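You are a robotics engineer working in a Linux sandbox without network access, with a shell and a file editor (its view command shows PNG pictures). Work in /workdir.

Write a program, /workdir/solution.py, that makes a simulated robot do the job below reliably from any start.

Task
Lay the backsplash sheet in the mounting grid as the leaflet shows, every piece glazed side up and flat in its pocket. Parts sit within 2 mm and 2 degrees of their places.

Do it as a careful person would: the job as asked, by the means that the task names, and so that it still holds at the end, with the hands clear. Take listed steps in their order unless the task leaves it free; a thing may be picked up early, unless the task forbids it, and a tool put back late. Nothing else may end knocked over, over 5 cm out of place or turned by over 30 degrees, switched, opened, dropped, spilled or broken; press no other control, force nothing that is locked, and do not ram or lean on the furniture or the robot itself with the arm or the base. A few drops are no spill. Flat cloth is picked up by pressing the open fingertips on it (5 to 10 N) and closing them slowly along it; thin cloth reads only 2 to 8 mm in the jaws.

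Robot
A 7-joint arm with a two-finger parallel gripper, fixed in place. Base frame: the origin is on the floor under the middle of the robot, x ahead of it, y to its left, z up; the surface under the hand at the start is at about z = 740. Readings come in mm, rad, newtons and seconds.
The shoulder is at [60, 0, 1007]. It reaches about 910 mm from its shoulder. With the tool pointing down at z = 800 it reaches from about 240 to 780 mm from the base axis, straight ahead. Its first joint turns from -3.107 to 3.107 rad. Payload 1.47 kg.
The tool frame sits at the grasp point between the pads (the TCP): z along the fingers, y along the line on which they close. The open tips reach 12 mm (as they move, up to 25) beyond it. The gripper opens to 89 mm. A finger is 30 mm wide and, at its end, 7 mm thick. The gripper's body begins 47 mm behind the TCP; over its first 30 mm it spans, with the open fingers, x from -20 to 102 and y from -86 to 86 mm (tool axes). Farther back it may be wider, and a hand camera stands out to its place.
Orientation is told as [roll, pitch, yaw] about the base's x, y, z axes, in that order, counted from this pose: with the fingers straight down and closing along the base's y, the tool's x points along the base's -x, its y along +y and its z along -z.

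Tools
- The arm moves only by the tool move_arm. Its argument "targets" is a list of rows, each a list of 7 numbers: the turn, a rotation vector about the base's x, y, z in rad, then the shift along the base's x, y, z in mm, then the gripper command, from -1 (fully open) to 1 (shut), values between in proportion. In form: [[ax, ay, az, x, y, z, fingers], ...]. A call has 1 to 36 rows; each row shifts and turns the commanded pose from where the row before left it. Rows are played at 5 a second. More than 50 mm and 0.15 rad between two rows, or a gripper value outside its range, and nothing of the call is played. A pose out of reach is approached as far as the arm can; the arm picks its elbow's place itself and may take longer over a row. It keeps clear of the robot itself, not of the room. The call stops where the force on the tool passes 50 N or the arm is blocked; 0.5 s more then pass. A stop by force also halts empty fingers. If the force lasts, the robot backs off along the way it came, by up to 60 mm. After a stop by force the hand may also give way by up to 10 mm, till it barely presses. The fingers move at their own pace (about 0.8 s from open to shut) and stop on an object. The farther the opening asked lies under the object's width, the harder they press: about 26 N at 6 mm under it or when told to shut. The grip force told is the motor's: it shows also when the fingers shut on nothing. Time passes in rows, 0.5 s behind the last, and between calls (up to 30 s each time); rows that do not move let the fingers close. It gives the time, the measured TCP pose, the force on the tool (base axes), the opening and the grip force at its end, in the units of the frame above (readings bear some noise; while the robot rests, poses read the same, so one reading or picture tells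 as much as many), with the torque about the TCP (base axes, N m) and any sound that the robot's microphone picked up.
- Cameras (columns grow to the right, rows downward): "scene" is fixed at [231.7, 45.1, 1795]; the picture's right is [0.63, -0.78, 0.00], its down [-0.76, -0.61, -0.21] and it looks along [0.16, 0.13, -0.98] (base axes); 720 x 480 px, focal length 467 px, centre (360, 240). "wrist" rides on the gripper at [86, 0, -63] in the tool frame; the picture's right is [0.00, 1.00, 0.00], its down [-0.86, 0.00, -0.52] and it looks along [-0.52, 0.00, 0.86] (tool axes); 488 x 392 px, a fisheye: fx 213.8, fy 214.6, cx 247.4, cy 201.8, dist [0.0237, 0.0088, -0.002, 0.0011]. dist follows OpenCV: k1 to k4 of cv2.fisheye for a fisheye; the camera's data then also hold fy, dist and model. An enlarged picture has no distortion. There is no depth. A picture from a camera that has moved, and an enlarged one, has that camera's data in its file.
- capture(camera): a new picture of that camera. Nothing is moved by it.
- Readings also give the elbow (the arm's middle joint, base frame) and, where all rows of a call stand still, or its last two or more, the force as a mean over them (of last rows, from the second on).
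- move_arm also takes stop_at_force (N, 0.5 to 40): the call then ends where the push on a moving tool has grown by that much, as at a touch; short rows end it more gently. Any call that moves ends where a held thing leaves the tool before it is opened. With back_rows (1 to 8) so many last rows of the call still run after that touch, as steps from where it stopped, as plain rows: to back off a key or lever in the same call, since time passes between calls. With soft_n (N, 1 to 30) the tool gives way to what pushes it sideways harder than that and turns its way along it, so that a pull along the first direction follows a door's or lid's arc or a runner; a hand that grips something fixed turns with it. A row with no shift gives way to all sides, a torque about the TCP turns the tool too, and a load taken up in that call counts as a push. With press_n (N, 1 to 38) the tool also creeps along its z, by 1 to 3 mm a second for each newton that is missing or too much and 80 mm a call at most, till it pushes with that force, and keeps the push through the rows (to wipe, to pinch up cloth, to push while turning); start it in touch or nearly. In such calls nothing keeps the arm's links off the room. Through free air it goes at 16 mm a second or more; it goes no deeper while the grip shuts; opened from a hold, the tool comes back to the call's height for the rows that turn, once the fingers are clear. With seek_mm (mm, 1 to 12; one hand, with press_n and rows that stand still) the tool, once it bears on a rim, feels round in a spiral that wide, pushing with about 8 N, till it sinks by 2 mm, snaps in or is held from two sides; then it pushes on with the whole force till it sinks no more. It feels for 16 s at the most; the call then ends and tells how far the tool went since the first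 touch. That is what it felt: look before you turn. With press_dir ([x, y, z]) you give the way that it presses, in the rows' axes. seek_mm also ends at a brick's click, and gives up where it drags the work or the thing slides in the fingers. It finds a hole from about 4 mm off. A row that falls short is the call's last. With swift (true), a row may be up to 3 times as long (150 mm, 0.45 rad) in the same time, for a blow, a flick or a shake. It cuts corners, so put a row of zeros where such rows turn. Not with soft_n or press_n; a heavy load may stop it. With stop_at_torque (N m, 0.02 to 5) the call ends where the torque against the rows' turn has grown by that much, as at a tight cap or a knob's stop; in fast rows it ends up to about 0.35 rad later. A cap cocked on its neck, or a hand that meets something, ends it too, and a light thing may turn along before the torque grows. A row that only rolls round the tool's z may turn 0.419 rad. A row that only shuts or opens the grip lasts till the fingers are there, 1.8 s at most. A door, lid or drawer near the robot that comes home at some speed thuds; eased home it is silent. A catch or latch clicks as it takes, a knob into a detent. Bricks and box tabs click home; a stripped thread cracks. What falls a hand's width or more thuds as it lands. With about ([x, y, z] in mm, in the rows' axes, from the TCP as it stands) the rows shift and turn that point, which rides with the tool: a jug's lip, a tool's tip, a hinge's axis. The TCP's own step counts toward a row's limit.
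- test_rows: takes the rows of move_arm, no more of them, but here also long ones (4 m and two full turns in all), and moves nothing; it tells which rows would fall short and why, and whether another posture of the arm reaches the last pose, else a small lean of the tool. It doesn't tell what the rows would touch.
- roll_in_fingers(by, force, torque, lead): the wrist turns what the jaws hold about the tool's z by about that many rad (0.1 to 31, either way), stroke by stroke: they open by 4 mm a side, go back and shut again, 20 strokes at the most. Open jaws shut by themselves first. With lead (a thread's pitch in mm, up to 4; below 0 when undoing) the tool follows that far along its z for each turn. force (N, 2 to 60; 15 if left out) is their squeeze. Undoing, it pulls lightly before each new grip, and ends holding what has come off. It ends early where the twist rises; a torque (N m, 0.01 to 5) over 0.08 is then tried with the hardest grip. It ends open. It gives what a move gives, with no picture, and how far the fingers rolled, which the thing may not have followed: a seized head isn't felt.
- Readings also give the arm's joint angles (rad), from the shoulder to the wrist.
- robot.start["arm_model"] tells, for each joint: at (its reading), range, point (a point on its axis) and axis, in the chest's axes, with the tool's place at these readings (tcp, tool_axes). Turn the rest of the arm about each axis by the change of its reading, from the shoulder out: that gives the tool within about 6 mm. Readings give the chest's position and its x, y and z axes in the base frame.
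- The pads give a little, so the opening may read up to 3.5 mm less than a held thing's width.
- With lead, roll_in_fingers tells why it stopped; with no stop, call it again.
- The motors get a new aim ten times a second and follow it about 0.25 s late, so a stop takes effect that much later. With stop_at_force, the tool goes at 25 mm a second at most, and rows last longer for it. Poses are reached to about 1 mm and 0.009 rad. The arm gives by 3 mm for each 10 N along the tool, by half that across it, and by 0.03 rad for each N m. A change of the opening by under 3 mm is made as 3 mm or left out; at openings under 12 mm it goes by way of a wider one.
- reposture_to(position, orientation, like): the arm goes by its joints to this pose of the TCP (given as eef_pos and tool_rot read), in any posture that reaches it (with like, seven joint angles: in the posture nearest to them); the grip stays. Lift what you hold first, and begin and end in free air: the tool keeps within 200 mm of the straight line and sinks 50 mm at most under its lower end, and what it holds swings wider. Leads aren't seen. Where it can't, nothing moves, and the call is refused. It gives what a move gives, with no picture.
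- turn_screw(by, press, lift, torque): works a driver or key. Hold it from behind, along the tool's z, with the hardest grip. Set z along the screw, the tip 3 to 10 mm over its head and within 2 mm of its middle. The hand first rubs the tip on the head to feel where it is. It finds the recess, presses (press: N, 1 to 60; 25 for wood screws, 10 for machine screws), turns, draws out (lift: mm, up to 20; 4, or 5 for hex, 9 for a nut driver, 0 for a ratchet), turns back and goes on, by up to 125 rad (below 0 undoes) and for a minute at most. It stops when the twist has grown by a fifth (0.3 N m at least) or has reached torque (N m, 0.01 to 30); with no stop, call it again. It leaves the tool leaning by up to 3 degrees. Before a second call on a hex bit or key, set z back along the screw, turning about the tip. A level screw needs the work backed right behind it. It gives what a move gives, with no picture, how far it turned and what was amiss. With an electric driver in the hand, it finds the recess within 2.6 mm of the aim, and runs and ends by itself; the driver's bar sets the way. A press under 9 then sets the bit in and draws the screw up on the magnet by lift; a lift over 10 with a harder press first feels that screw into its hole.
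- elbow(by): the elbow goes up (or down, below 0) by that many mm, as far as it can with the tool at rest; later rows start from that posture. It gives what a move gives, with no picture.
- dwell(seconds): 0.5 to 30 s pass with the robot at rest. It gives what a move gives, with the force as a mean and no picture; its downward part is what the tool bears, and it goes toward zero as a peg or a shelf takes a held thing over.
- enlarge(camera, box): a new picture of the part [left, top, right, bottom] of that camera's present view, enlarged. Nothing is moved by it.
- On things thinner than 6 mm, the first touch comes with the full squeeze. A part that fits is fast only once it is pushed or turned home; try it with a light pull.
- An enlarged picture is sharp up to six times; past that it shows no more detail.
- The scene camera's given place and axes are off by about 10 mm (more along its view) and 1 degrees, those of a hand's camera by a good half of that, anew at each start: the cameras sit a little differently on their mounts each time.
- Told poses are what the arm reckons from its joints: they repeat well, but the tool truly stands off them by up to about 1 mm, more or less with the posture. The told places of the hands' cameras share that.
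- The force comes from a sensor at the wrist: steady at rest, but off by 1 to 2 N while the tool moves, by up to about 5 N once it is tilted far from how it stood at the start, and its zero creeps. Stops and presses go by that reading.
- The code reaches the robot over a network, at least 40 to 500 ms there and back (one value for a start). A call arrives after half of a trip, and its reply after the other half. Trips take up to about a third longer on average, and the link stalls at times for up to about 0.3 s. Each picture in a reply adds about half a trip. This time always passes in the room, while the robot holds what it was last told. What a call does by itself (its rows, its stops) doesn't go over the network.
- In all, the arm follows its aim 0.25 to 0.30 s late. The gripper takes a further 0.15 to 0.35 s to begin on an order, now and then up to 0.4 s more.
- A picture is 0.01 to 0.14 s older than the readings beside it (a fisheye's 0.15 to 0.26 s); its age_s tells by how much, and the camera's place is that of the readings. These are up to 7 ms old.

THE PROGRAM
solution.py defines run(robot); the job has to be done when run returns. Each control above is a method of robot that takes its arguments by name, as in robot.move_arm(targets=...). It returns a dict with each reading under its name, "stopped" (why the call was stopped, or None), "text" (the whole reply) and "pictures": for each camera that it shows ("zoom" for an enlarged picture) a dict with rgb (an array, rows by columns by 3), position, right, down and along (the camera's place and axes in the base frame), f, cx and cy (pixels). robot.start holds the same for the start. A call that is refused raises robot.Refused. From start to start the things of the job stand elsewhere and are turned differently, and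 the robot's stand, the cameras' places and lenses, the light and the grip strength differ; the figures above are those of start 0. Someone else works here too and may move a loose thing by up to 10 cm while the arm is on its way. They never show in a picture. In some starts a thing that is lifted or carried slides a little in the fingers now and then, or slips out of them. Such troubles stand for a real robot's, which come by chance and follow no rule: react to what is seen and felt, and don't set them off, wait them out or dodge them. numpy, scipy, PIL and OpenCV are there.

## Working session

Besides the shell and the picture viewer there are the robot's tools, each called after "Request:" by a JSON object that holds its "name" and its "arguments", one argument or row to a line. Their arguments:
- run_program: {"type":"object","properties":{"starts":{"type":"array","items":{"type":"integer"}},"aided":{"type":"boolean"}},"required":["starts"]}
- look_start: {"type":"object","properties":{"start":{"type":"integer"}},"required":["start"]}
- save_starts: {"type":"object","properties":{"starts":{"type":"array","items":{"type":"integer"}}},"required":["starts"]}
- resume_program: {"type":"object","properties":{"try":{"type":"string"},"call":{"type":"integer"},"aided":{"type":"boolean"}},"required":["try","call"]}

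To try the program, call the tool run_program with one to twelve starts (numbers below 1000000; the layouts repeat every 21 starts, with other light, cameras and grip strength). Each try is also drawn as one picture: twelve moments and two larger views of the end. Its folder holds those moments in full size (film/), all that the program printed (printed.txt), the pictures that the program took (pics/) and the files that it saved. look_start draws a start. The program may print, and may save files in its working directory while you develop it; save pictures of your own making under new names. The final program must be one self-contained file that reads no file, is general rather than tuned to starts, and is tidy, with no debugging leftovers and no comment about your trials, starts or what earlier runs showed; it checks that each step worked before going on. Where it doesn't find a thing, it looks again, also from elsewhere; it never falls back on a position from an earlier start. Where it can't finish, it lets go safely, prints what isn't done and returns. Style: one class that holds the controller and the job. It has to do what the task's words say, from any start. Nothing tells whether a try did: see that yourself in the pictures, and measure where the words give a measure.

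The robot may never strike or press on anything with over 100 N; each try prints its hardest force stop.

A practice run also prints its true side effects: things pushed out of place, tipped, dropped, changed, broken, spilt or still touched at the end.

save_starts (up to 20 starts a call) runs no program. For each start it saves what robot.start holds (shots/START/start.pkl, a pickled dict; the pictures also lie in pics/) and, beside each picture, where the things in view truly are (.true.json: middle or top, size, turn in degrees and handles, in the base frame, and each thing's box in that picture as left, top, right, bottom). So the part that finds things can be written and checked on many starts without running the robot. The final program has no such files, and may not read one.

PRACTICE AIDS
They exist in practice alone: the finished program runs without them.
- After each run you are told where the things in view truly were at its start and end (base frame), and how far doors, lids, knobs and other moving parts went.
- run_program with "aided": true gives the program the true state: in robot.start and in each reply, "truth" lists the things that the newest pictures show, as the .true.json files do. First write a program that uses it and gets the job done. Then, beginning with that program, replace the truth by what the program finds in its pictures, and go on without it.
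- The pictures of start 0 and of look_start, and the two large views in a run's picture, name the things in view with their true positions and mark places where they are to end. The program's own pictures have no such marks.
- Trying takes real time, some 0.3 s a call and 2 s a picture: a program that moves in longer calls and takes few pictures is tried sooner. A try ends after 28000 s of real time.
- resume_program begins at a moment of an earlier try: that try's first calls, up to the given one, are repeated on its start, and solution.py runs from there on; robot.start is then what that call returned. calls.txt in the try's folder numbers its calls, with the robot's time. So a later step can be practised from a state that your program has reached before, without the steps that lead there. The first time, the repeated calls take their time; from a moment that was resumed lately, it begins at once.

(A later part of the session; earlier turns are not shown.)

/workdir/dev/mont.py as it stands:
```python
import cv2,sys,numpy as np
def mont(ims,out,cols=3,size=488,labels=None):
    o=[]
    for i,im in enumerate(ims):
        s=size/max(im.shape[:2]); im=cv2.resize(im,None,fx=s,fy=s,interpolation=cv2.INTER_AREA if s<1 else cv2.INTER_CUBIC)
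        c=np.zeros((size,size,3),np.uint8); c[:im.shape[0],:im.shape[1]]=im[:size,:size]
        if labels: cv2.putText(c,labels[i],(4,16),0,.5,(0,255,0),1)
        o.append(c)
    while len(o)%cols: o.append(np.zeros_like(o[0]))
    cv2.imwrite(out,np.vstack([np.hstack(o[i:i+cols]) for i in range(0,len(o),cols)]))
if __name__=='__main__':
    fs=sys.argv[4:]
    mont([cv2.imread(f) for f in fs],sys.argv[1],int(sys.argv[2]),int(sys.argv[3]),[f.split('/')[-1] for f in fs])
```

```bash
cd /workdir; cat src/e_plan.py src/z_dev.py; cat dev/show.py
```

```text
    # ------------------------------------------------------------------ what lies where

    def boxes(self, but=None):
        """Everything that lies on the table, as (pose, size)."""
        pieces = [(piece.frame, SIZES[piece.kind]) for piece in self.loose if piece is not but]
        return self.boards + [self.grid_box()] + self.laid_boxes() + pieces

    def laid_boxes(self):
        return [(self.grid @ p.place, SIZES[p.kind]) for p in self.pockets if p.filled]

    def ground(self, points, boxes, margin=0.0):
        """The height of what lies under points, or within a margin of there."""
        height = np.full(len(points), self.table)
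        for frame, size in boxes:
            normal = frame[:3, 2]
            rise = (size[2] / 2 - (points - frame[:3, 3]) @ normal) / normal[2]
            local = (points + np.outer(rise, Z) - frame[:3, 3]) @ frame[:3, :2]
            over = np.all(np.abs(local) < np.divide(size[:2], 2) + margin, 1)
            top = np.minimum(points[:, 2] + rise, put(frame, corners(size))[:, 2].max())
            height[over] = np.maximum(height, top)[over]
        return height

    def headroom(self, points, boxes, margin):
        return (points[:, 2] - self.ground(points, boxes, margin)).min()

    @staticmethod
    def footprint(kind, spacing):
        """Points over a piece's underside, in its own frame."""
        length, width, height = SIZES[kind]
        return lattice(*[np.linspace(-side / 2, side / 2, int(side / spacing) + 2)
                         for side in (length, width)], [-height / 2])

    def resting(self, kind, frame, boxes):
        """How a piece seen at this place must lie: as low as what is under it allows."""
        local = self.footprint(kind, 4)
        flat = level(*frame[:3, 3], yaw_of(frame))
        under = self.ground(put(flat, local), boxes, -1.0)
        middle, *slope = linprog([1, 0, 0], -np.c_[np.ones(len(local)), local[:, :2]], -under,
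                                 bounds=[(None, None), (-0.5, 0.5), (-0.5, 0.5)]).x
        flat[2, 3] = middle + SIZES[kind][2] / 2
        return flat @ pose(axes=turn([np.arctan(slope[1]), -np.arctan(slope[0]), 0]))

    # ------------------------------------------------------------------ planning

    @staticmethod
    def spins(kind):
        """The turns that leave a piece looking the same."""
        length, width, _ = SIZES[kind]
        return [level(0, 0, 0, angle)
                for angle in np.arange(0, 6.28, np.pi / 2 if length == width else np.pi)]

    def grips(self, kind, pitches):
        """Ways to hold a piece across its width, as (cost, tool pose in its frame)."""
        length, width, height = SIZES[kind]
        options = []
        for pitch in pitches:
            depth = GRIP_DEPTH.get(kind, TILE_GRIP) - 6 * abs(pitch)
            for share in (0, 0.1, -0.1, 0.2, -0.2):
                shift = share * min(length, 150)
                tool = (pose((shift, 0, height / 2 - depth), TOOL_DOWN @ turn(Y * pitch))
                        @ pose(-Z * self.tip(width)))
                options += [(20 * abs(pitch) + abs(shift) / 8, spin @ tool)
                            for spin in self.spins(kind)]
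        return sorted(options, key=lambda option: option[0])

    def can_take(self, kind, hand, boxes):
        """Whether the open jaws can come down to a pose."""
        opening = SIZES[kind][1] + JAW_PLAY
        if tilt_of(hand) > 0.6 or not self.within_reach(hand):
            return False
        way = [hand @ pose(-Z * back) for back in (0, 8, 25)]
        fingers = np.vstack([put(at, self.finger_points(opening)) for at in way])
        return (self.within_reach(way[-1], 1.0) and self.headroom(fingers, boxes, 2.0) > 0.8
                and all(self.clears_leaflet(at, opening) for at in way))

    def placing(self, kind, in_hand, place):
        """The best way to bring a held piece to a place, as (cost, piece's pose), or None.

        Far out the hand has to lean, and the piece goes in with one long edge first.
        """
        opening, load = SIZES[kind][1] + JAW_PLAY, put(in_hand, self.footprint(kind, 25))
        grip = inverse(in_hand)
        along = X if abs(grip[0, 0]) > abs(grip[1, 0]) else Y
        for roll in np.arange(0, 0.26, 0.025):
            options = []
            for spin in self.spins(kind):
                for side in {roll, -roll}:
                    frame = place @ spin @ pose(axes=turn(along * side))
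                    hand = frame @ grip
                    if self.within_reach(hand, 2.0) and self.clears_leaflet(hand, opening, load):
                        options.append((40 * roll + 0.3 * abs(self.twist(hand)), frame))
            if options:
                return min(options, key=lambda option: option[0])
        return None

    def plan_grip(self, piece, frame, pitches, pocket=None):
        """The best tool pose, in the piece's frame, to take it from a pose (and lay it); or None."""
        boxes, best, least = self.boxes(piece), None, np.inf
        for cost, grip in self.grips(piece.kind, pitches):
            if cost < least and self.can_take(piece.kind, frame @ grip, boxes):
                cost += 0.3 * abs(self.twist(frame @ grip))
                if pocket:
                    way = self.placing(piece.kind, inverse(grip), self.grid @ pocket.place)
                    cost += way[0] if way else np.inf
                if cost < least:
                    best, least = grip, cost
        return best

    def on_table(self, point):
        """Whether a point is surely over the table: among the things on it, or just beside them."""
        things = np.vstack([put(frame, corners(size)) for frame, size in self.boxes()])
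        things = np.vstack([things, *(things + 30 * self.grid[:3, :3] @ way for way in (X, Y, -X))])
        hull = cv2.convexHull(np.float32(things[:, :2]))
        return cv2.pointPolygonTest(hull, (float(point[0]), float(point[1])), True) > 15

    def lies_well(self, piece, frame, boxes):
        """The piece's pose lying flat and free at this place, or None if it can't be had there."""
        points = put(frame, self.footprint(piece.kind, 10))
        support = self.ground(points, boxes, 4.0).max()
        carried = np.mean(self.ground(points, boxes) > support - 0.5)
        if support > self.table + BOARD_SIZE[2] + 1 or carried < 0.85:
            return None
        frame = level(*frame[:2, 3], support + SIZES[piece.kind][2] / 2, yaw_of(frame))
        grips = [grip for cost, grip in self.grips(piece.kind, [0]) if cost == 0]
        fits = any(self.can_take(piece.kind, frame @ grip, boxes)
                   and self.within_reach(frame @ grip, 14.0) for grip in grips)
        return frame if fits and self.on_table(frame[:3, 3]) else None

    def plan_slide(self, piece):
        """The nearest good place that a piece can be slid to without climbing anything, or None."""
        boxes, points = self.boxes(piece), put(piece.frame, self.footprint(piece.kind, 6))
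        start = self.ground(points, boxes, 1.0).max()
        ways = [(heading(angle), start) for angle in np.radians(np.arange(0, 360, 10))]
        for distance in range(6, 190, 6):
            margin = min(distance / 6, 4.0)
            ahead = [(way, height, self.ground(points + way * distance, boxes, margin).max())
                     for way, height in ways]
            ways = [(way, now) for way, before, now in ahead if now < before + 1]
            for way, _ in ways:
                goal = self.lies_well(piece, moved(piece.frame, way * distance), boxes)
                if goal is not None:
                    return goal
        return None

    def plan_press(self, kind, frame, spot, shift):
        """A pose for the shut fingers to press on a spot of a piece and carry it by a shift."""
        point = put(frame, spot)
        ahead, normal = bearing(point), frame[:3, 2]
        ends = lattice((-14, 14), (-6, 6), [self.tip(0)])
        facings = [ahead + angle for angle in (0, np.pi / 2, -np.pi / 2, 0.8, -0.8)]
        if not shift.any():
            facings.insert(0, self.unposed(self.aim)[3])
        for lean in np.arange(0, 0.7, 0.05):
            for facing in facings:
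                hand = self.posed(np.zeros(3), facing, lean * heading(ahead - np.pi / 2))
                tips = put(hand, ends)
                share = np.exp(-(tips @ normal - (tips @ normal).min()))
                hand = moved(hand, point - share @ tips / share.sum())
                way = [moved(hand, by) for by in (Z * 20, -Z * 4, shift, shift - Z * 12)]
                if all(self.within_reach(at, 6.0) and self.clears_leaflet(at, 0) for at in way):
                    return hand
        raise RuntimeError(f"can't reach the {kind} piece")



import pickle as _pk, traceback as _tb
np.set_printoptions(precision=2, suppress=True, linewidth=200)
_LOG = []
def _f(v):
    if isinstance(v, np.ndarray) and v.shape == (6,): return str(v * [1, 1, 1, 57.3, 57.3, 57.3])
    if isinstance(v, np.ndarray) and v.shape == (4, 4): return '%s yaw%.1f tilt%.1f' % (v[:3, 3], np.degrees(yaw_of(v)), np.degrees(tilt_of(v)))
    if isinstance(v, (tuple, list)): return ' '.join(_f(x) for x in v)
    if isinstance(v, (float, np.floating)): return '%.2f' % v
    return str(v)
_OUT = []
def _say(*a): _OUT.append(' '.join(_f(x) for x in a))
def print(*a):
    import builtins
    builtins.print(*a); _say('!!', *a)
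class Dev(SheetLayer):
    debug = None
    def view_of(self, picture):
        v = super().view_of(picture); v.n = len(_LOG)
        _LOG.append(dict(pic=picture, r={k: x for k, x in self.reading.items() if k not in ('pictures', 'text', 'arm_model')}, fits=[]))
        return v
    def fit_piece(self, views, kind, frame, reaches, leeway, blockers=()):
        r = super().fit_piece(views, kind, frame, reaches, leeway, blockers)
        _LOG[views[-1].n]['fits'].append(dict(kind=kind, views=[v.n for v in views], frame=frame, reaches=reaches, leeway=leeway, blockers=blockers, out=r, mount=self.mount, cast=self.cast))
        return r
    def fit_grid(self, views, frame, reaches, *a, **k):
        m = self.mount
        r = super().fit_grid(views, frame, reaches, *a, **k)
        _LOG[views[-1].n]['fits'].append(dict(kind='grid', views=[v.n for v in views], frame=frame, reaches=reaches, a=a, k=k, out=r, mount=self.mount, mount0=m, cast=self.cast))
        if 'mount_leeway' in k: _say('   cal', r, offset(np.eye(4), self.mount))
        return r
    def follow(self, *a, **k):
        ok = super().follow(*a, **k)
        if not ok and 'changed by as much' not in str(self.reading['stopped']): _say('   stop:', (self.reading['stopped'] or 'REACH')[:70], self.hand[:3, 3], np.array(self.reading['force']))
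        return ok
    def settle(self, goal, *a):
        self.trail = []; r = super().settle(goal, *a); _say('   settle', r, [m[:3] for m in self.trail[:-1]], offset(goal, self.hand)); return r
def _wrap(name, show):
    base = getattr(SheetLayer, name)
    def f(self, *a, **k):
        self.debug = None
        try: r = base(self, *a, **k)
        except RuntimeError as e:
            _say('  ', name, 'RAISED', e, self.debug, '#%d' % (len(_LOG) - 1)); raise
        _say('  ', name, show(self, a, r), '#%d' % (len(_LOG) - 1))
        return r
    setattr(Dev, name, f)
_wrap('spot_grid', lambda s, a, r: (r, s.debug))
_wrap('learn_bench', lambda s, a, r: s.table)
_wrap('track_grid', lambda s, a, r: s.debug)
_wrap('find_pieces', lambda s, a, r: (a[1], s.debug))
_wrap('locate', lambda s, a, r: (a[0].kind, a[0].frame, '| free', s.debug))
_wrap('check_hold', lambda s, a, r: (s.debug, 'in hand', s.held.in_hand[:3, 3]))
_wrap('insert', lambda s, a, r: s.debug)
_wrap('confirm', lambda s, a, r: s.debug)
_wrap('feel', lambda s, a, r: r)
_wrap('slide', lambda s, a, r: (a[0], a[2], a[3]))
_wrap('pick', lambda s, a, r: (a[1][:3, 3], 'pitch', float(np.degrees(tilt_of(a[1]))), 'open', s.reading['opening'], s.reading['grasp_force'], s.held.in_hand[:3, 3]))
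_wrap('set_down', lambda s, a, r: '')
_wrap('fill', lambda s, a, r: ('=====', a[0].kind, 't', s.reading['time_s'], np.array(s.reading['joint angles'])[[0, 2, 4, 6]]))
def run(robot):
    j = Dev(robot)
    try: j.run()
    except Exception: print(_tb.format_exc())
    _pk.dump(dict(log=_LOG, grid=j.grid, table=j.table, leaflet=j.leaflet, boards=j.boards), open('log.pkl', 'wb'))
    open('dev.txt', 'w').write('\n'.join(_OUT) + '\n')
import sys,pickle,glob,numpy as np,cv2
sys.path.insert(0,'/workdir/dev')
from mont import mont
def load():
    src=''.join(open(f'/workdir/src/{p}.py').read() for p in 'a_head b_arm c_see d_find e_plan f_job'.split())
    g={}; exec(compile(src,'sol','exec'),g); return g
g=load(); globals().update({k:v for k,v in g.items() if not k.startswith('__')})
np.set_printoptions(precision=2,suppress=True,linewidth=200)
def D(v): return v*[1,1,1,57.3,57.3,57.3]
class Run:
    def __init__(s,n):
        s.dir=sorted(glob.glob(f'/workdir/runs/{int(n):03d}_*' if str(n).isdigit() else f'/workdir/runs/{n}'))[0]
        d=pickle.load(open(s.dir+'/log.pkl','rb')); s.d=d; s.L=d['log']
        j=s.j=SheetLayer.__new__(SheetLayer); j.table=d['table']; j.grid=d['grid']; j.leaflet=d['leaflet']; j.boards=d['boards']; j.loose=[]; j.held=None; j.pockets=[]
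        f=[f for e in s.L for f in e['fits']][-1]; j.mount=f['mount']; j.cast=f['cast']
    def view(s,i):
        s.j.reading=s.L[i]['r']; return s.j.view_of(s.L[i]['pic'])
    def redo(s,f,**over):
        f=dict(f,**over); j=s.j; j.mount=f.get('mount0',f['mount']); j.cast=f['cast']; V=[s.view(i) for i in f['views']]
        if f['kind']=='grid': r=j.fit_grid(V,f['frame'],f['reaches'],*f['a'],**f['k'])
        else: r=j.fit_piece(V,f['kind'],f['frame'],f['reaches'],f['leeway'],f['blockers'])
        return V,r
    def draw(s,i,k=-1,size=640):
        e=s.L[i]; im=e['pic']['rgb'][...,::-1]; sc=size/im.shape[1]; im=cv2.resize(im,None,fx=sc,fy=sc,interpolation=cv2.INTER_CUBIC)
        if not e['fits']: return im
        f=e['fits'][k]; V,(T,q)=s.redo(f); j=s.j; v=V[-1]
        for vv,rows in j.marks:
            if vv is not v or not len(rows): continue
            C=v.told@j.mount; P=put(T,rows[:,:3]); n=rows[:,3:6]@C[:3,:3].T
            miss=np.sum(n*(P-C[:3,3]),1)+rows[:,6]
            for p,m,er in zip(j.project(v,P+n*(rows[:,6]-miss)[:,None]),miss,rows[:,7]):
                cv2.circle(im,tuple(np.int32(((p+.5)*sc-.5)*16)),20,(0,255,0) if abs(m)<3.5*er else (0,0,255),-1,cv2.LINE_AA,4)
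        sz=SIZES.get(f['kind'],(232,276,0)); c=np.array([[-1,-1,1],[1,-1,1],[1,1,1],[-1,1,1],[-1,-1,1]])*np.array(sz)/2
        P=np.concatenate([np.linspace(c[a],c[a+1],12) for a in range(4)])
        cv2.polylines(im,[np.int32(np.clip((j.project(v,put(T,P))+.5)*sc-.5,-1e4,1e4)*16)],False,(255,0,255),1,cv2.LINE_AA,4)
        return im
if __name__=='__main__':
    R=Run(sys.argv[1]); ids=sys.argv[4:]; size=int(sys.argv[3])
    ims=[R.L[int(i[:-1])]['pic']['rgb'][...,::-1].copy() if i.endswith('r') else R.draw(int(i),size=size) for i in ids]
    mont(ims,'/workdir/tmp/m.png',int(sys.argv[2]),size,ids)
```

```bash
cd /workdir; cat src/f_job.py
```

```text
    # ------------------------------------------------------------------ getting to know the bench

    def grid_outline(self, margin=20):
        return put(self.grid, corners((GRID_SIZE[0] + 2 * margin, GRID_SIZE[1] + 2 * margin, 0)))

    def overlook(self, point, facing, height):
        """Move the camera high over a point, tipped up so that it looks nearly straight down."""
        hand = self.posed(np.zeros(3), facing, 0.2 * heading(facing - np.pi / 2))
        eye = np.r_[point[:2], self.table + height]
        hand = moved(hand, eye - put(hand, self.camera[:3, 3]))
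        return self.lifted(hand, 0)

    def search_grid(self):
        """Look round from high up until the grid is seen from right above it."""
        ahead = bearing(self.hand[:3, 3])
        for swing in (0, 0.6, -0.6, 1.2, -1.2):
            point = SHOULDER + 540 * heading(ahead + swing)
            for _ in range(3):
                self.reposture(self.overlook(point, bearing(point), 440))
                view = self.capture()
                self.measure_cast(view)
                self.grid = self.spot_grid(view)
                if self.grid is None:
                    break
                if np.linalg.norm(self.grid[:2, 3] - point[:2]) < 120:
                    return
                point = self.grid[:3, 3]
        raise RuntimeError("the mounting grid isn't to be seen")

    def calibrate(self, views):
        """Fit the grid, and how the camera sits on the hand, to pictures from different poses."""
        self.grid, agreement = self.fit_grid(views, self.grid, (24, 12, 5, 3, 2),
                                             mount_leeway=[5, 5, 8, 0.012, 0.012, 0.012])
        if agreement < 0.8:
            raise RuntimeError("the pictures of the grid don't agree")

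    def learn_bench(self):
        """Find the grid, calibrate the camera on it, survey the bench and feel its height."""
        self.mount, views = np.eye(4), []
        self.search_grid()
        facing = yaw_of(self.grid) + np.pi / 2
        for x, angle in ((0, 0), (70, 1.5), (-70, -1.5)):
            self.go(self.overlook(put(self.grid, (x, -10, 0)), facing + angle, 360), rest=2)
            views.append(self.close_up(self.grid_outline(30)))
            self.calibrate(views)
        self.survey()

        self.jaws = 0.0
        for angle in (1.5, -1.5):
            spot = put(self.grid, (0, -40, self.tip(0) + 35))
            self.travel(self.posed(spot, facing + angle), rest=2)
            views.append(self.capture())
            if not self.track_grid(views[-1]):
                raise RuntimeError("the grid has been moved")
        self.go(moved(self.aim, -Z * 27), stop_at_force=4)
        if not self.touch(16):
            raise RuntimeError("the grid's floor wasn't felt")
        error = Z * (self.hand[2, 3] - self.tip(0) - self.grid[2, 3])
        self.go(moved(self.aim, Z * 70), rest=2)
        views.append(self.capture())
        if not self.track_grid(views[-1]):
            raise RuntimeError("the grid has been moved")
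        self.table += error[2]
        self.grid = moved(self.grid, error)
        self.boards = [(moved(frame, error), size) for frame, size in self.boards]
        self.calibrate(views)

    def prepare(self):
        for _ in range(4):
            try:
                return self.learn_bench()
            except RuntimeError as trouble:
                print(f"Looking again: {trouble}")
                self.follow(self.lifted(self.aim, self.table + 280))
        raise RuntimeError("the grid couldn't be made out")

    def track_grid(self, *views, reaches=(5, 2.5, 1.5)):
        """Refine the grid's pose in pictures; returns whether the grid is still there."""
        blockers = self.boxes()[len(self.boards) + 1:]
        if self.held:
            blockers.append((self.hand @ self.held.in_hand, np.add(SIZES[self.held.kind], 4)))
        frame, agreement = self.fit_grid(views, self.grid, reaches,
                                         (3, 3, 1e-3, 1e-5, 1e-5, 0.02), blockers=blockers)
        self.debug = (offset(self.grid, frame), agreement)
        if agreement > 0.55:
            self.grid = frame
        return agreement > 0.55

    def refind_grid(self):
        """Look for the grid where it may have been moved to, from higher and higher up."""
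        last = self.grid
        for height in (190, 260, 370):
            self.travel(self.viewpoint(put(last, corners((100, 100, 0))), height), rest=2)
            view = self.capture()
            self.grid = self.spot_grid(view)
            if self.grid is not None and self.track_grid(view, reaches=(12, 5, 2.5, 1.5)):
                return
            self.grid = last
        raise RuntimeError("the grid isn't where it was")

    def survey(self, shift=np.zeros(3)):
        """Look over the bench from three places and note the leaflet, boards and loose pieces."""
        facing, views = yaw_of(self.grid) + np.pi / 2, []
        xs = (300, 0, -300) if put(inverse(self.grid), self.hand[:3, 3])[0] > 0 else (-300, 0, 300)
        for x in xs:
            point = put(self.grid, shift + (x, 10, 0))
            self.travel(self.overlook(point, facing, 375), rest=2)
            span = level(*self.eye_now()[:2], self.table, facing)
            views.append(self.close_up(put(span, lattice((-290, 220), (-190, 190), [0]))))
        if not self.track_grid(views[1], reaches=(8, 4, 2.5)):
            self.refind_grid()
        self.leaflet = self.find_leaflet(views) or self.leaflet
        self.boards = self.find_boards(views)
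        self.loose = []
        for kind in SIZES:
            wanted = sum(p.kind == kind and not p.filled for p in self.pockets)
            self.loose += [SimpleNamespace(kind=kind, frame=frame)
                           for frame in self.find_pieces(views, kind, wanted)]
        fixed = self.boards + [self.grid_box()] + self.laid_boxes()
        for piece in self.loose:
            piece.frame = self.resting(piece.kind, piece.frame, fixed)

    def eye_now(self):
        return put(self.hand, self.camera[:3, 3])

    # ------------------------------------------------------------------ one piece

    def outline(self, kind, frame, margin):
        return put(frame, corners(np.add(SIZES[kind], (2 * margin, 2 * margin, 0))))

    def look_at(self, kind, frame, facing=None, aside=0.0):
        """A close picture of a piece from above."""
        height = 140 + 0.15 * SIZES[kind][0]
        self.travel(self.viewpoint(self.outline(kind, frame, 6), height, facing, aside), rest=2)
        return self.close_up(self.outline(kind, frame, 16))

    def locate(self, piece, views, reaches):
        """Fit a loose piece: flat on what is under it if that suits the pictures, else freely."""
        length, width, height = SIZES[piece.kind]
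        frame, agreement = self.fit_piece(views, piece.kind, piece.frame, reaches,
                                          (10, 10, 6, 0.25 if width > 20 else 0.06, 0.25, 0.3))
        self.debug = [frame, agreement]
        under = self.ground(put(frame, self.footprint(piece.kind, 10)), self.boxes(piece), -2.0)
        levels = set(np.round(under, 1))
        if np.any(np.isclose(under, self.grid[2, 3] + RIB_HEIGHT)):
            levels.add(self.grid[2, 3])
        free, needed = frame, agreement - 0.2
        for z in levels:
            if tilt_of(free) < 0.17 and abs(z + height / 2 - free[2, 3]) < 3 + length / 50:
                flat = level(*free[:2, 3], z + height / 2, yaw_of(free))
                flat, support = self.fit_piece(views, piece.kind, flat, (4, 2, 1.2),
                                               (3, 3, 0.15, 1e-4, 1e-4, 0.05))
                self.debug += [z, support]
                if support > needed:
                    frame, agreement, needed = flat, support, support
        if agreement < 0.45:
            raise RuntimeError(f"the {piece.kind} piece isn't where it was seen")
        piece.frame = frame

    def examine(self, piece, pocket):
        """Look closely at a loose piece; twice if it doesn't lie flat. Returns the pictures."""
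        grip = self.plan_grip(piece, piece.frame, [0], pocket)
        facing = None if grip is None else self.unposed(piece.frame @ grip)[3]
        self.jaws = SIZES[piece.kind][1] + JAW_PLAY
        views = [self.look_at(piece.kind, piece.frame, facing)]
        self.locate(piece, views, (12, 6, 3, 1.5))
        if tilt_of(piece.frame) > 0.01:
            facing = self.unposed(self.hand)[3]
            downhill = np.sign(piece.frame[:3, 2] @ heading(facing + np.pi / 2))
            views.append(self.look_at(piece.kind, piece.frame, facing, 55 * downhill))
            self.locate(piece, views, (6, 3, 1.5))
        return views

    def feel(self, kind, frame, spot, shift):
        """Touch a spot of a piece with the shut fingers; returns how much higher it was, or None."""
        hand = self.plan_press(kind, frame, spot, shift)
        self.jaws = 0.0
        if np.linalg.norm(self.aim[:2, 3] - hand[:2, 3]) > 30:
            self.travel(moved(hand, Z * 18))
        else:
            self.go(moved(hand, Z * 18))
        if self.follow(moved(hand, Z * 7), stop_at_force=4, rest=0) and not self.touch(13):
            return None
        tips = lattice((-14, 14), (-6, 6), [self.tip(0)])
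        return put(self.hand, tips)[:, 2].mean() - put(hand, tips)[:, 2].mean()

    def slide(self, kind, frame, spot, *shifts):
        """Press on a spot of a piece with the shut fingers and carry it along the surface."""
        if self.feel(kind, frame, spot, shifts[-1]) is None:
            raise RuntimeError(f"the {kind} piece wasn't felt")
        pressing = dict(press_n=4, press_dir=[0, 0, -1])
        self.follow(self.aim, rest=2, **pressing)
        self.follow(*[moved(self.aim, shift) for shift in shifts], stride=4.0, **pressing)
        self.go(moved(self.aim, Z * 20), stride=10.0)

    def bring_near(self, piece, goal):
        """Slide a piece to a better place, by its leading part or, if it leans, its raised part."""
        length, width, height = SIZES[piece.kind]
        shift = (goal[:3, 3] - piece.frame[:3, 3]) * (1, 1, 0)
        inset = np.maximum(np.array([length, width]) / 2 - 9, 0)
        way = unit(unit(shift) - 8 * piece.frame[:3, 2] * (1, 1, 0)) @ piece.frame[:3, :2]
        way *= min(inset / np.maximum(np.abs(way), 1e-3)) if width > 20 else 0
        if tilt_of(piece.frame) < 0.05:
            way *= 0.4
        self.slide(piece.kind, piece.frame, np.r_[way, height / 2], shift)
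        piece.frame = goal

    def pick(self, piece, grip, views):
        """Take a piece after a last look at it, and lift it clear."""
        kind, width = piece.kind, SIZES[piece.kind][1]
        self.jaws = width + JAW_PLAY
        self.travel(piece.frame @ grip @ pose(-Z * 25), rest=2)
        self.locate(piece, views + [self.close_up(self.outline(kind, piece.frame, 10))],
                    (4, 2.5, 1.5))
        if not self.settle(piece.frame @ grip, (1.5, 1.0, 0.45, 0.012, 0.012, 0.02)):
            raise RuntimeError(f"something is in the way of taking the {kind} piece")
        self.set_jaws(max(width - 8, 0))
        if abs(self.reading["opening"] - width + 1) > 3:
            raise RuntimeError(f"the jaws missed the {kind} piece")
        self.loose = [other for other in self.loose if other is not piece]
        self.held = piece
        piece.in_hand = self.squared(inverse(self.hand) @ piece.frame)
        self.go(moved(self.aim, Z * 6), stride=6.0)

    @staticmethod
    def squared(in_hand):
        """A piece's pose in the hand once the pads have centred it and laid its sides flat."""
        across = in_hand[:3, :2] @ np.round(in_hand[1, :2])
        result = pose(axes=turn(np.cross(across, Y)) @ in_hand[:3, :3])
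        return moved(result, in_hand[:3, 3] * (1, 0, 1))

    def check_hold(self):
        """Measure how the held piece sits in the fingers, where it may have slid."""
        piece = self.held
        if self.reading["opening"] < SIZES[piece.kind][1] - 4:
            raise RuntimeError(f"the {piece.kind} piece has slipped out")
        frame = self.hand @ piece.in_hand
        view = self.close_up(self.outline(piece.kind, frame, 14))
        order = [0, 1, 2, 3, 4, 5] if abs(piece.in_hand[1, 1]) > 0.7 else [1, 0, 2, 4, 3, 5]
        steady, support = self.fit_piece([view], piece.kind, frame, (3, 2, 1.2),
                                         np.array([1.5, 0.5, 0.2, 0.002, 0.003, 0.006])[order])
        slid, agreement = self.fit_piece([view], piece.kind, frame, (10, 5, 2, 1.2),
                                         np.array([6, 0.5, 2, 0.002, 0.1, 0.006])[order])
        self.debug = (offset(frame, steady), support, offset(frame, slid), agreement)
        if max(support, agreement) > 0.4:
            piece.in_hand = inverse(self.hand) @ (slid if agreement > support + 0.15 else steady)
        return view

    def let_go(self):
        """Open just enough and rise off the piece, which is loose again until it is checked."""
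        piece, self.held = self.held, None
        self.set_jaws(SIZES[piece.kind][1] + JAW_PLAY)
        self.go(moved(self.aim, Z * 20), stride=10.0, rest=0)
        return piece

    def hover(self, place):
        """Carry the held piece over a place; returns its pose for going in there."""
        piece = self.held
        way = self.placing(piece.kind, piece.in_hand, place)
        if way is None:
            return None
        hand = way[1] @ inverse(piece.in_hand)
        height = self.ground(put(hand, self.load()), self.boxes(), 12).max() + 6
        self.travel(self.lifted(hand, height), rest=2)
        return way[1]

    def insert(self, pocket):
        """Lower the held piece into its pocket as far as the fingers can go with it."""
        piece, tries = self.held, 0
        length, width, _ = SIZES[piece.kind]
        fingers = np.vstack([self.finger_points(width + play) for play in (0, JAW_PLAY)])
        for _ in range(6):
            if self.hover(self.grid @ pocket.place) is None:
                return False
            if not self.track_grid(self.check_hold(), self.capture()):
                self.refind_grid()
                continue
            frame = self.placing(piece.kind, piece.in_hand, self.grid @ pocket.place)
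            if frame is None:
                return False
            goal = frame[1] @ inverse(piece.in_hand)
            if np.linalg.norm(offset(self.hand, goal)[:2]) > 15:
                continue
            bottom = put(goal, self.load())[:, 2].min() - self.grid[2, 3]
            lowest = max(-bottom - 0.5, 0.5 - self.headroom(put(goal, fingers), self.boxes(), 0.5))
            ready = max(RIB_HEIGHT + 1.5 - bottom, lowest)
            self.trail = []
            self.settle(moved(goal, Z * ready), (0.4, 0.4, 0.7, 0.02, 0.01, 0.6 / length))
            met = self.touch(self.hand[2, 3] - goal[2, 3] - lowest, 4.0)
            self.debug = (offset(goal, self.hand), met, lowest)
            tries += 1
            if not met or self.hand[2, 3] - goal[2, 3] + bottom < RIB_HEIGHT - 1.5 or tries == 2:
                return True
        return False

    def set_down(self):
        """Put the held piece on the nearest free spot of a board."""
        piece, boxes = self.held, self.boxes()
        now = self.hand @ piece.in_hand
        steps = np.arange(-100, 101, 20)
        spots = [spot for frame, _ in self.boards for spot in put(frame, lattice(steps, steps, [0]))]
        for spot in sorted(spots, key=lambda spot: np.linalg.norm(spot - now[:3, 3])):
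            for angle in np.radians([0, 30, -30, 60, -60, 90]):
                place = self.lies_well(piece, level(*spot, yaw_of(now) + angle), boxes)
                if place is not None and self.hover(place) is not None:
                    self.touch(40, 3.0)
                    piece.frame = place
                    self.loose.append(self.let_go())
                    return
        raise RuntimeError(f"no free spot for the {piece.kind} piece")

    def shows(self, view, kind, frame):
        """The share of a piece's face that has its colour in a picture."""
        points = self.face_points(kind, frame)
        rgb = self.sample(view, points)[self.visible(view, points)]
        if len(rgb) == 0:
            return 0.0
        floor = np.median(self.tones(rgb)[2]) + (1.3 if kind == "liner" else -1.7)
        return self.likeness(kind, rgb, floor).mean()

    def confirm(self, pocket):
        """Feel and see that a piece lies flat in its pocket; work it in with a fingertip if not."""
        kind, place = pocket.kind, self.grid @ pocket.place
        middle = Z * SIZES[kind][2] / 2
        for _ in range(4):
            proud = self.feel(kind, place, middle, np.zeros(3))
            self.go(moved(self.aim, Z * 15), stride=15.0, rest=0)
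            if proud is None or proud < -2.5:
                return False
            view = self.look_at(kind, place, self.unposed(self.hand)[3])
            leeway = (1, 1, 0.2, 0.002, 0.002, 0.01) if proud < 1.3 else (4, 4, 3, 0.1, 0.05, 0.05)
            frame, agreement = self.fit_piece([view], kind, moved(place, Z * proud), (5, 2.5, 1.5),
                                              leeway, self.laid_boxes())
            self.debug = (proud, offset(place, frame), agreement, self.shows(view, kind, frame))
            home = (place[:3, 3] - frame[:3, 3]) * (1, 1, 0)
            if agreement < 0.4:
                return False
            if proud < 1.3 and np.linalg.norm(home) < 2:
                return True
            ring = [home + 1.5 * self.grid[:3, :3] @ way for way in SIDES]
            self.slide(kind, frame, middle, home, *ring, home)
        return False

    # ------------------------------------------------------------------ the job

    def attempt(self, pocket):
        """One go at filling a pocket, or at making a piece for it easier to take."""
        pieces = [piece for piece in self.loose if piece.kind == pocket.kind]
        if not pieces:
            raise RuntimeError(f"no loose {pocket.kind} piece is in sight")
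        piece = min(pieces, key=lambda p: 1000 * tilt_of(p.frame)
                    + np.linalg.norm(p.frame[:3, 3] - SHOULDER))
        views = self.examine(piece, pocket)
        pitches = [sign * pitch for pitch in np.arange(0.07, 0.45, 0.07) for sign in (1, -1)]
        bar = SIZES[piece.kind][1] < 20
        grip = self.plan_grip(piece, piece.frame, [0] + pitches[:None if bar else 2], pocket)
        if grip is None:
            goal = self.plan_slide(piece)
            if goal is not None:
                return self.bring_near(piece, goal)
            grip = self.plan_grip(piece, piece.frame, [0] + pitches)
            if grip is None:
                raise RuntimeError(f"the {piece.kind} piece can't be taken as it lies")
            self.pick(piece, grip, views)
            return self.set_down()
        self.pick(piece, grip, views)
        if not self.insert(pocket):
            return self.set_down()
        self.let_go()
        pocket.filled = self.confirm(pocket)
        if not pocket.filled:
            raise RuntimeError(f"the {piece.kind} piece didn't go into its pocket")

    def free_hand(self):
        """After a mishap: put down what is still held, and rise."""
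        if self.held and self.reading["opening"] > SIZES[self.held.kind][1] - 4:
            try:
                self.set_down()
            except RuntimeError:
                self.touch(60, 3.0)
                self.let_go()
        self.held = None
        self.jaws = min(max(self.jaws, self.reading["opening"] + JAW_PLAY), FULL_OPENING)
        self.follow(self.aim, self.lifted(self.aim, self.table + 70))

    def fill(self, pocket):
        for number in range(8):
            if abs(self.reading["joint angles"][2]) > 0.6:
                self.go(self.lifted(self.aim, self.table + 120))
                self.reposture(self.aim)
            try:
                self.attempt(pocket)
            except RuntimeError as trouble:
                print(f"Looking again: {trouble}")
                self.free_hand()
                self.survey(45 * heading(2.4 * number))
            if pocket.filled:
                return
        raise RuntimeError(f"a {pocket.kind} piece couldn't be laid")

    def run(self):
        try:
            self.prepare()
            for pocket in self.pockets:
                self.fill(pocket)
        except (RuntimeError, self.robot.Refused) as trouble:
            print(f"Stopped: {trouble}")
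        self.free_hand()
        missing = [pocket.kind for pocket in self.pockets if not pocket.filled]
        print(f"Not laid: {', '.join(missing)}" if missing else "The sheet is laid.")


def run(robot):
    SheetLayer(robot).run()
```

View /workdir/start0/pics/000_scene.png

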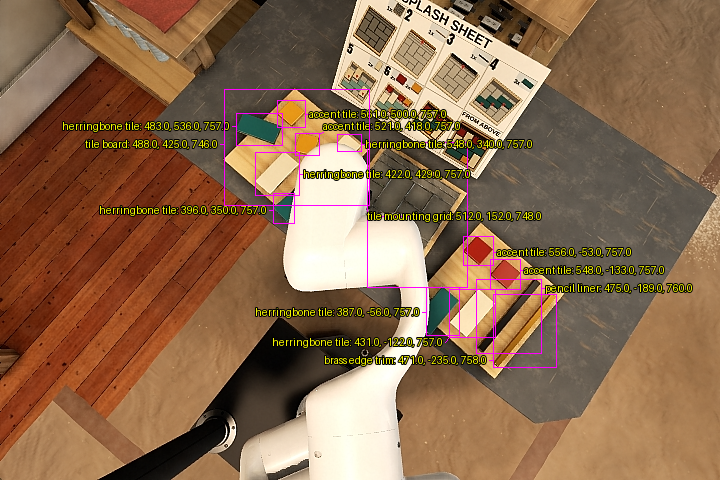

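```bash
cd /workdir; ls runs; cut -c1-220 runs/012*/dev.txt | grep -v find_pieces | head -70
```

```text
002_start1
003_start9
004_start7
005_start7
006_start1
007_start1
008_start1
009_start7
010_start12
010_start16
010_start17
010_start19
010_start3
010_start4
010_start5
010_start8
010_start9
011_start0
012_start0
   spot_grid [515.7 146.  752. ] yaw-87.0 tilt0.0 0.48 #1
   spot_grid [512.8 142.6 752. ] yaw-87.0 tilt0.0 0.53 #2
   cal [513.55 148.01 752.  ] yaw-86.8 tilt0.0 1.00 [  0.28   1.53 -10.59   0.09  -0.41  -0.14]
   cal [511.71 152.51 752.  ] yaw-86.7 tilt0.0 1.00 [ -4.17   2.19 -10.21  -0.02  -0.42  -0.2 ]
   cal [512.21 152.39 752.  ] yaw-87.1 tilt0.0 1.00 [-3.49  2.75 -9.76  0.08 -0.63  0.16]
   track_grid [-0.27 -0.07  0.   -0.    0.    0.01] 1.00 #8
   track_grid [ 0.8   0.25  0.    0.   -0.   -0.03] 1.00 #9
   track_grid [-0.39  0.09 -0.   -0.    0.    0.11] 1.00 #10
   track_grid [ 0.04 -0.12 -0.   -0.   -0.   -0.08] 1.00 #11
   cal [512.27 152.3  751.94] yaw-86.9 tilt0.0 0.99 [-3.68  2.74 -9.88  0.07 -0.55  0.05]
   learn_bench 739.94 #11
   locate trim [ 470.96 -234.93  757.96] yaw-5.0 tilt0.0 | free [ 472.38 -235.19  754.91] yaw-5.1 tilt3.1 1.00 751.90 0.93 #12
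   locate trim [ 471.   -235.01  758.06] yaw-5.2 tilt0.0 | free [ 471.29 -235.16  757.31] yaw-5.2 tilt1.4 1.00 751.90 1.00 #13
   settle True  [ 0.46 -0.45 -0.12 -0.17 -0.11 -0.31]
   pick [ 0.    0.   25.42] pitch 0.00 open 12.00 19.30 [-0.46  0.   25.64] #13
   check_hold [-0.32 -0.32 -0.07  0.   -0.05 -0.57] 0.80 [ 0.21 -0.43 -2.32  0.    1.39 -0.59] 0.91 in hand [-0.78  0.32 25.71] #14
   track_grid [ 0.29  0.02  0.    0.   -0.   -0.15] 0.83 #15
   settle True [-0.7  -0.36 -0.15] [ 0.3   0.34 -0.15 -0.11  0.11 -0.12]
   insert [ 0.12  0.03 -0.15  0.    0.05  0.17] False -0.50 #15
   feel 0.00 #15
   confirm 0.00 [ 0.4  -0.51  0.01  0.    0.    0.31] 0.98 1.00 #16
   fill ===== trim t 84.70 [ 0.6  -0.44  0.26 -1.56] #16
   locate liner [ 479.71 -189.56  752.54] yaw-5.3 tilt8.1 | free [ 479.71 -189.56  752.54] yaw-5.3 tilt8.1 0.99 #17
   locate liner [ 475.25 -189.26  759.98] yaw-5.3 tilt0.0 | free [ 476.19 -187.46  758.34] yaw-5.3 tilt6.2 0.78 751.90 0.91 #18
   locate liner [ 475.26 -189.3   759.98] yaw-5.2 tilt0.0 | free [ 475.09 -187.07  761.48] yaw-5.4 tilt3.9 0.63 751.90 0.78 #19
   settle True [ 1.03 -0.29 -0.77] [ 0.13 -0.12 -0.32  0.11  0.   -0.11]
   pick [ 0.    0.   26.99] pitch 0.00 open 16.10 19.30 [-0.09  0.   27.42] #19
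   check_hold [-0.82 -0.04 -0.01  0.    0.05 -0.31] 0.96 [-0.77 -1.5  -0.35  0.01  0.24 -0.35] 0.76 in hand [-0.91  0.04 27.42] #20
   track_grid [-0.05  0.03  0.   -0.   -0.    0.16] 1.00 #21
   settle True [ 0.28  1.3  -0.67] [0.23 0.4  0.24] [0.43 0.31 0.24] [-0.33 -0.23  0.33] [-0.45 -0.11  0.47 -0.17  0.06 -0.34]
   insert [-0.13 -0.29 -2.63 -0.23 -0.17 -0.05] False 2.11 #21
   feel 0.00 #21
   confirm 0.00 [ 0.17  1.72 -0.   -0.   -0.    0.07] 0.50 1.00 #22
   fill ===== liner t 122.60 [ 0.56 -0.37  0.19 -1.51] #22
   locate teal [386.84 -55.52 756.92] yaw-4.6 tilt0.0 | free [387.19 -55.61 756.5 ] yaw-4.7 tilt2.1 1.00 751.90 1.00 #23
   locate teal [386.78 -55.63 756.99] yaw-4.7 tilt0.0 | free [386.41 -55.33 758.48] yaw-4.3 tilt1.8 0.79 751.90 0.75 #24
   settle True [-0.26 -0.35  0.6 ] [ 0.14  0.16  0.    0.06  0.11 -0.04]
   pick [ 0.    0.   23.92] pitch 0.00 open 48.00 25.90 [-0.18  0.   24.01] #24
   check_hold [-0.56 -0.39  0.13  0.    0.17 -0.07] 1.00 [-0.62 -0.4   0.07  0.    0.34 -0.08] 1.00 in hand [-0.74  0.39 23.88] #25
   track_grid [-0.    0.22  0.   -0.   -0.   -0.1 ] 0.00 #26
   spot_grid [512.53 153.54 751.94] yaw-87.0 tilt0.0 0.29 #27
   track_grid [ 1.77  0.36 -0.   -0.    0.   -0.53] 1.00 #27
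   check_hold [ 0.59 -0.23  0.02  0.    0.05 -0.08] 0.97 [ 0.49 -0.26 -0.13  0.    0.2  -0.12] 0.97 in hand [-0.16  0.63 23.86] #28
   track_grid [-0.   -0.32  0.   -0.   -0.    0.51] 0.00 #29
   spot_grid [512.83 154.37 751.94] yaw-87.0 tilt0.0 0.29 #30
   track_grid [ 2.01 -0.29 -0.   -0.    0.    0.03] 1.00 #30
   check_hold [-0.09 -0.23 -0.07  0.01 -0.02  0.  ] 0.93 [-0.18 -0.25 -0.21  0.    0.05  0.  ] 0.93 in hand [-0.25  0.86 23.92] #31
   track_grid [ 0.   -0.37  0.    0.    0.   -0.05] 0.00 #32
   spot_grid [511.53 154.59 751.94] yaw-87.0 tilt0.0 0.29 #33
   track_grid [ 2.4   0.82 -0.   -0.    0.    0.06] 1.00 #33
   check_hold [-0.03  0.1  -0.04  0.01  0.01  0.02] 0.97 [-0.09  0.09 -0.15  0.01  0.07  0.05] 0.97 in hand [-0.28  0.76 23.97] #34
   track_grid [ 0.    0.1   0.   -0.   -0.   -0.07] 0.00 #35
   spot_grid [510.91 154.67 751.94] yaw-87.0 tilt0.0 0.29 #36
   track_grid [ 2.36  1.61 -0.    0.    0.    0.03] 1.00 #36
   check_hold [-0.01  0.4   0.04  0.01  0.08 -0.01] 0.93 [-0.06  0.41 -0.03  0.01  0.17 -0.02] 0.96 in hand [-0.29  0.36 23.92] #37
   track_grid [-0.   -0.37 -0.    0.    0.    0.1 ] 0.00 #38
   spot_grid [488.71 182.97 751.94] yaw-3.0 tilt0.0 0.28 #39
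   track_grid [ 0.8  -8.15  0.   -0.   -0.    5.27] 0.37 #39
   spot_grid [510.71 153.87 751.94] yaw-87.0 tilt0.0 0.34 #40
   track_grid [ 1.51  1.61 -0.    0.    0.   -0.02] 1.00 #40
   check_hold [-0.08  0.05 -0.02  0.01  0.04  0.05] 0.93 [-0.14  0.06 -0.13  0.01  0.15  0.05] 1.00 in hand [-0.37  0.31 23.94] #41
   track_grid [-0.    0.11  0.   -0.   -0.   -0.  ] 0.00 #42
   spot_grid [511.73 154.06 751.94] yaw-87.0 tilt0.0 0.29 #43
   track_grid [ 1.59  0.18 -0.    0.    0.   -0.05] 1.00 #43
   insert [ 1.59  0.18 -0.    0.    0.   -0.05] 1.00 #43
   set_down  #43
   locate teal [431.   -26.17 756.97] yaw-11.3 tilt0.0 | free [430.98 -26.15 757.26] yaw-11.3 tilt0.4 1.00 751.90 1.00 #44
   locate teal [430.81 -26.2  757.12] yaw-11.3 tilt0.0 | free [430.46 -25.96 759.05] yaw-11.1 tilt2.6 0.78 751.90 1.00 #45
   settle True  [ 0.35 -0.27 -0.17 -0.11  0.   -0.04]
   pick [ 0.    0.   23.92] pitch 0.00 open 48.00 20.60 [-0.45  0.   24.28] #45
```

```bash
cd /workdir; python3 dev/show.py 12 3 520 23 24 25 26 27 28; ls runs/012*
```

```text
calls.txt
dev.txt
film
film.png
log.pkl
pics
printed.txt
solution.py
```

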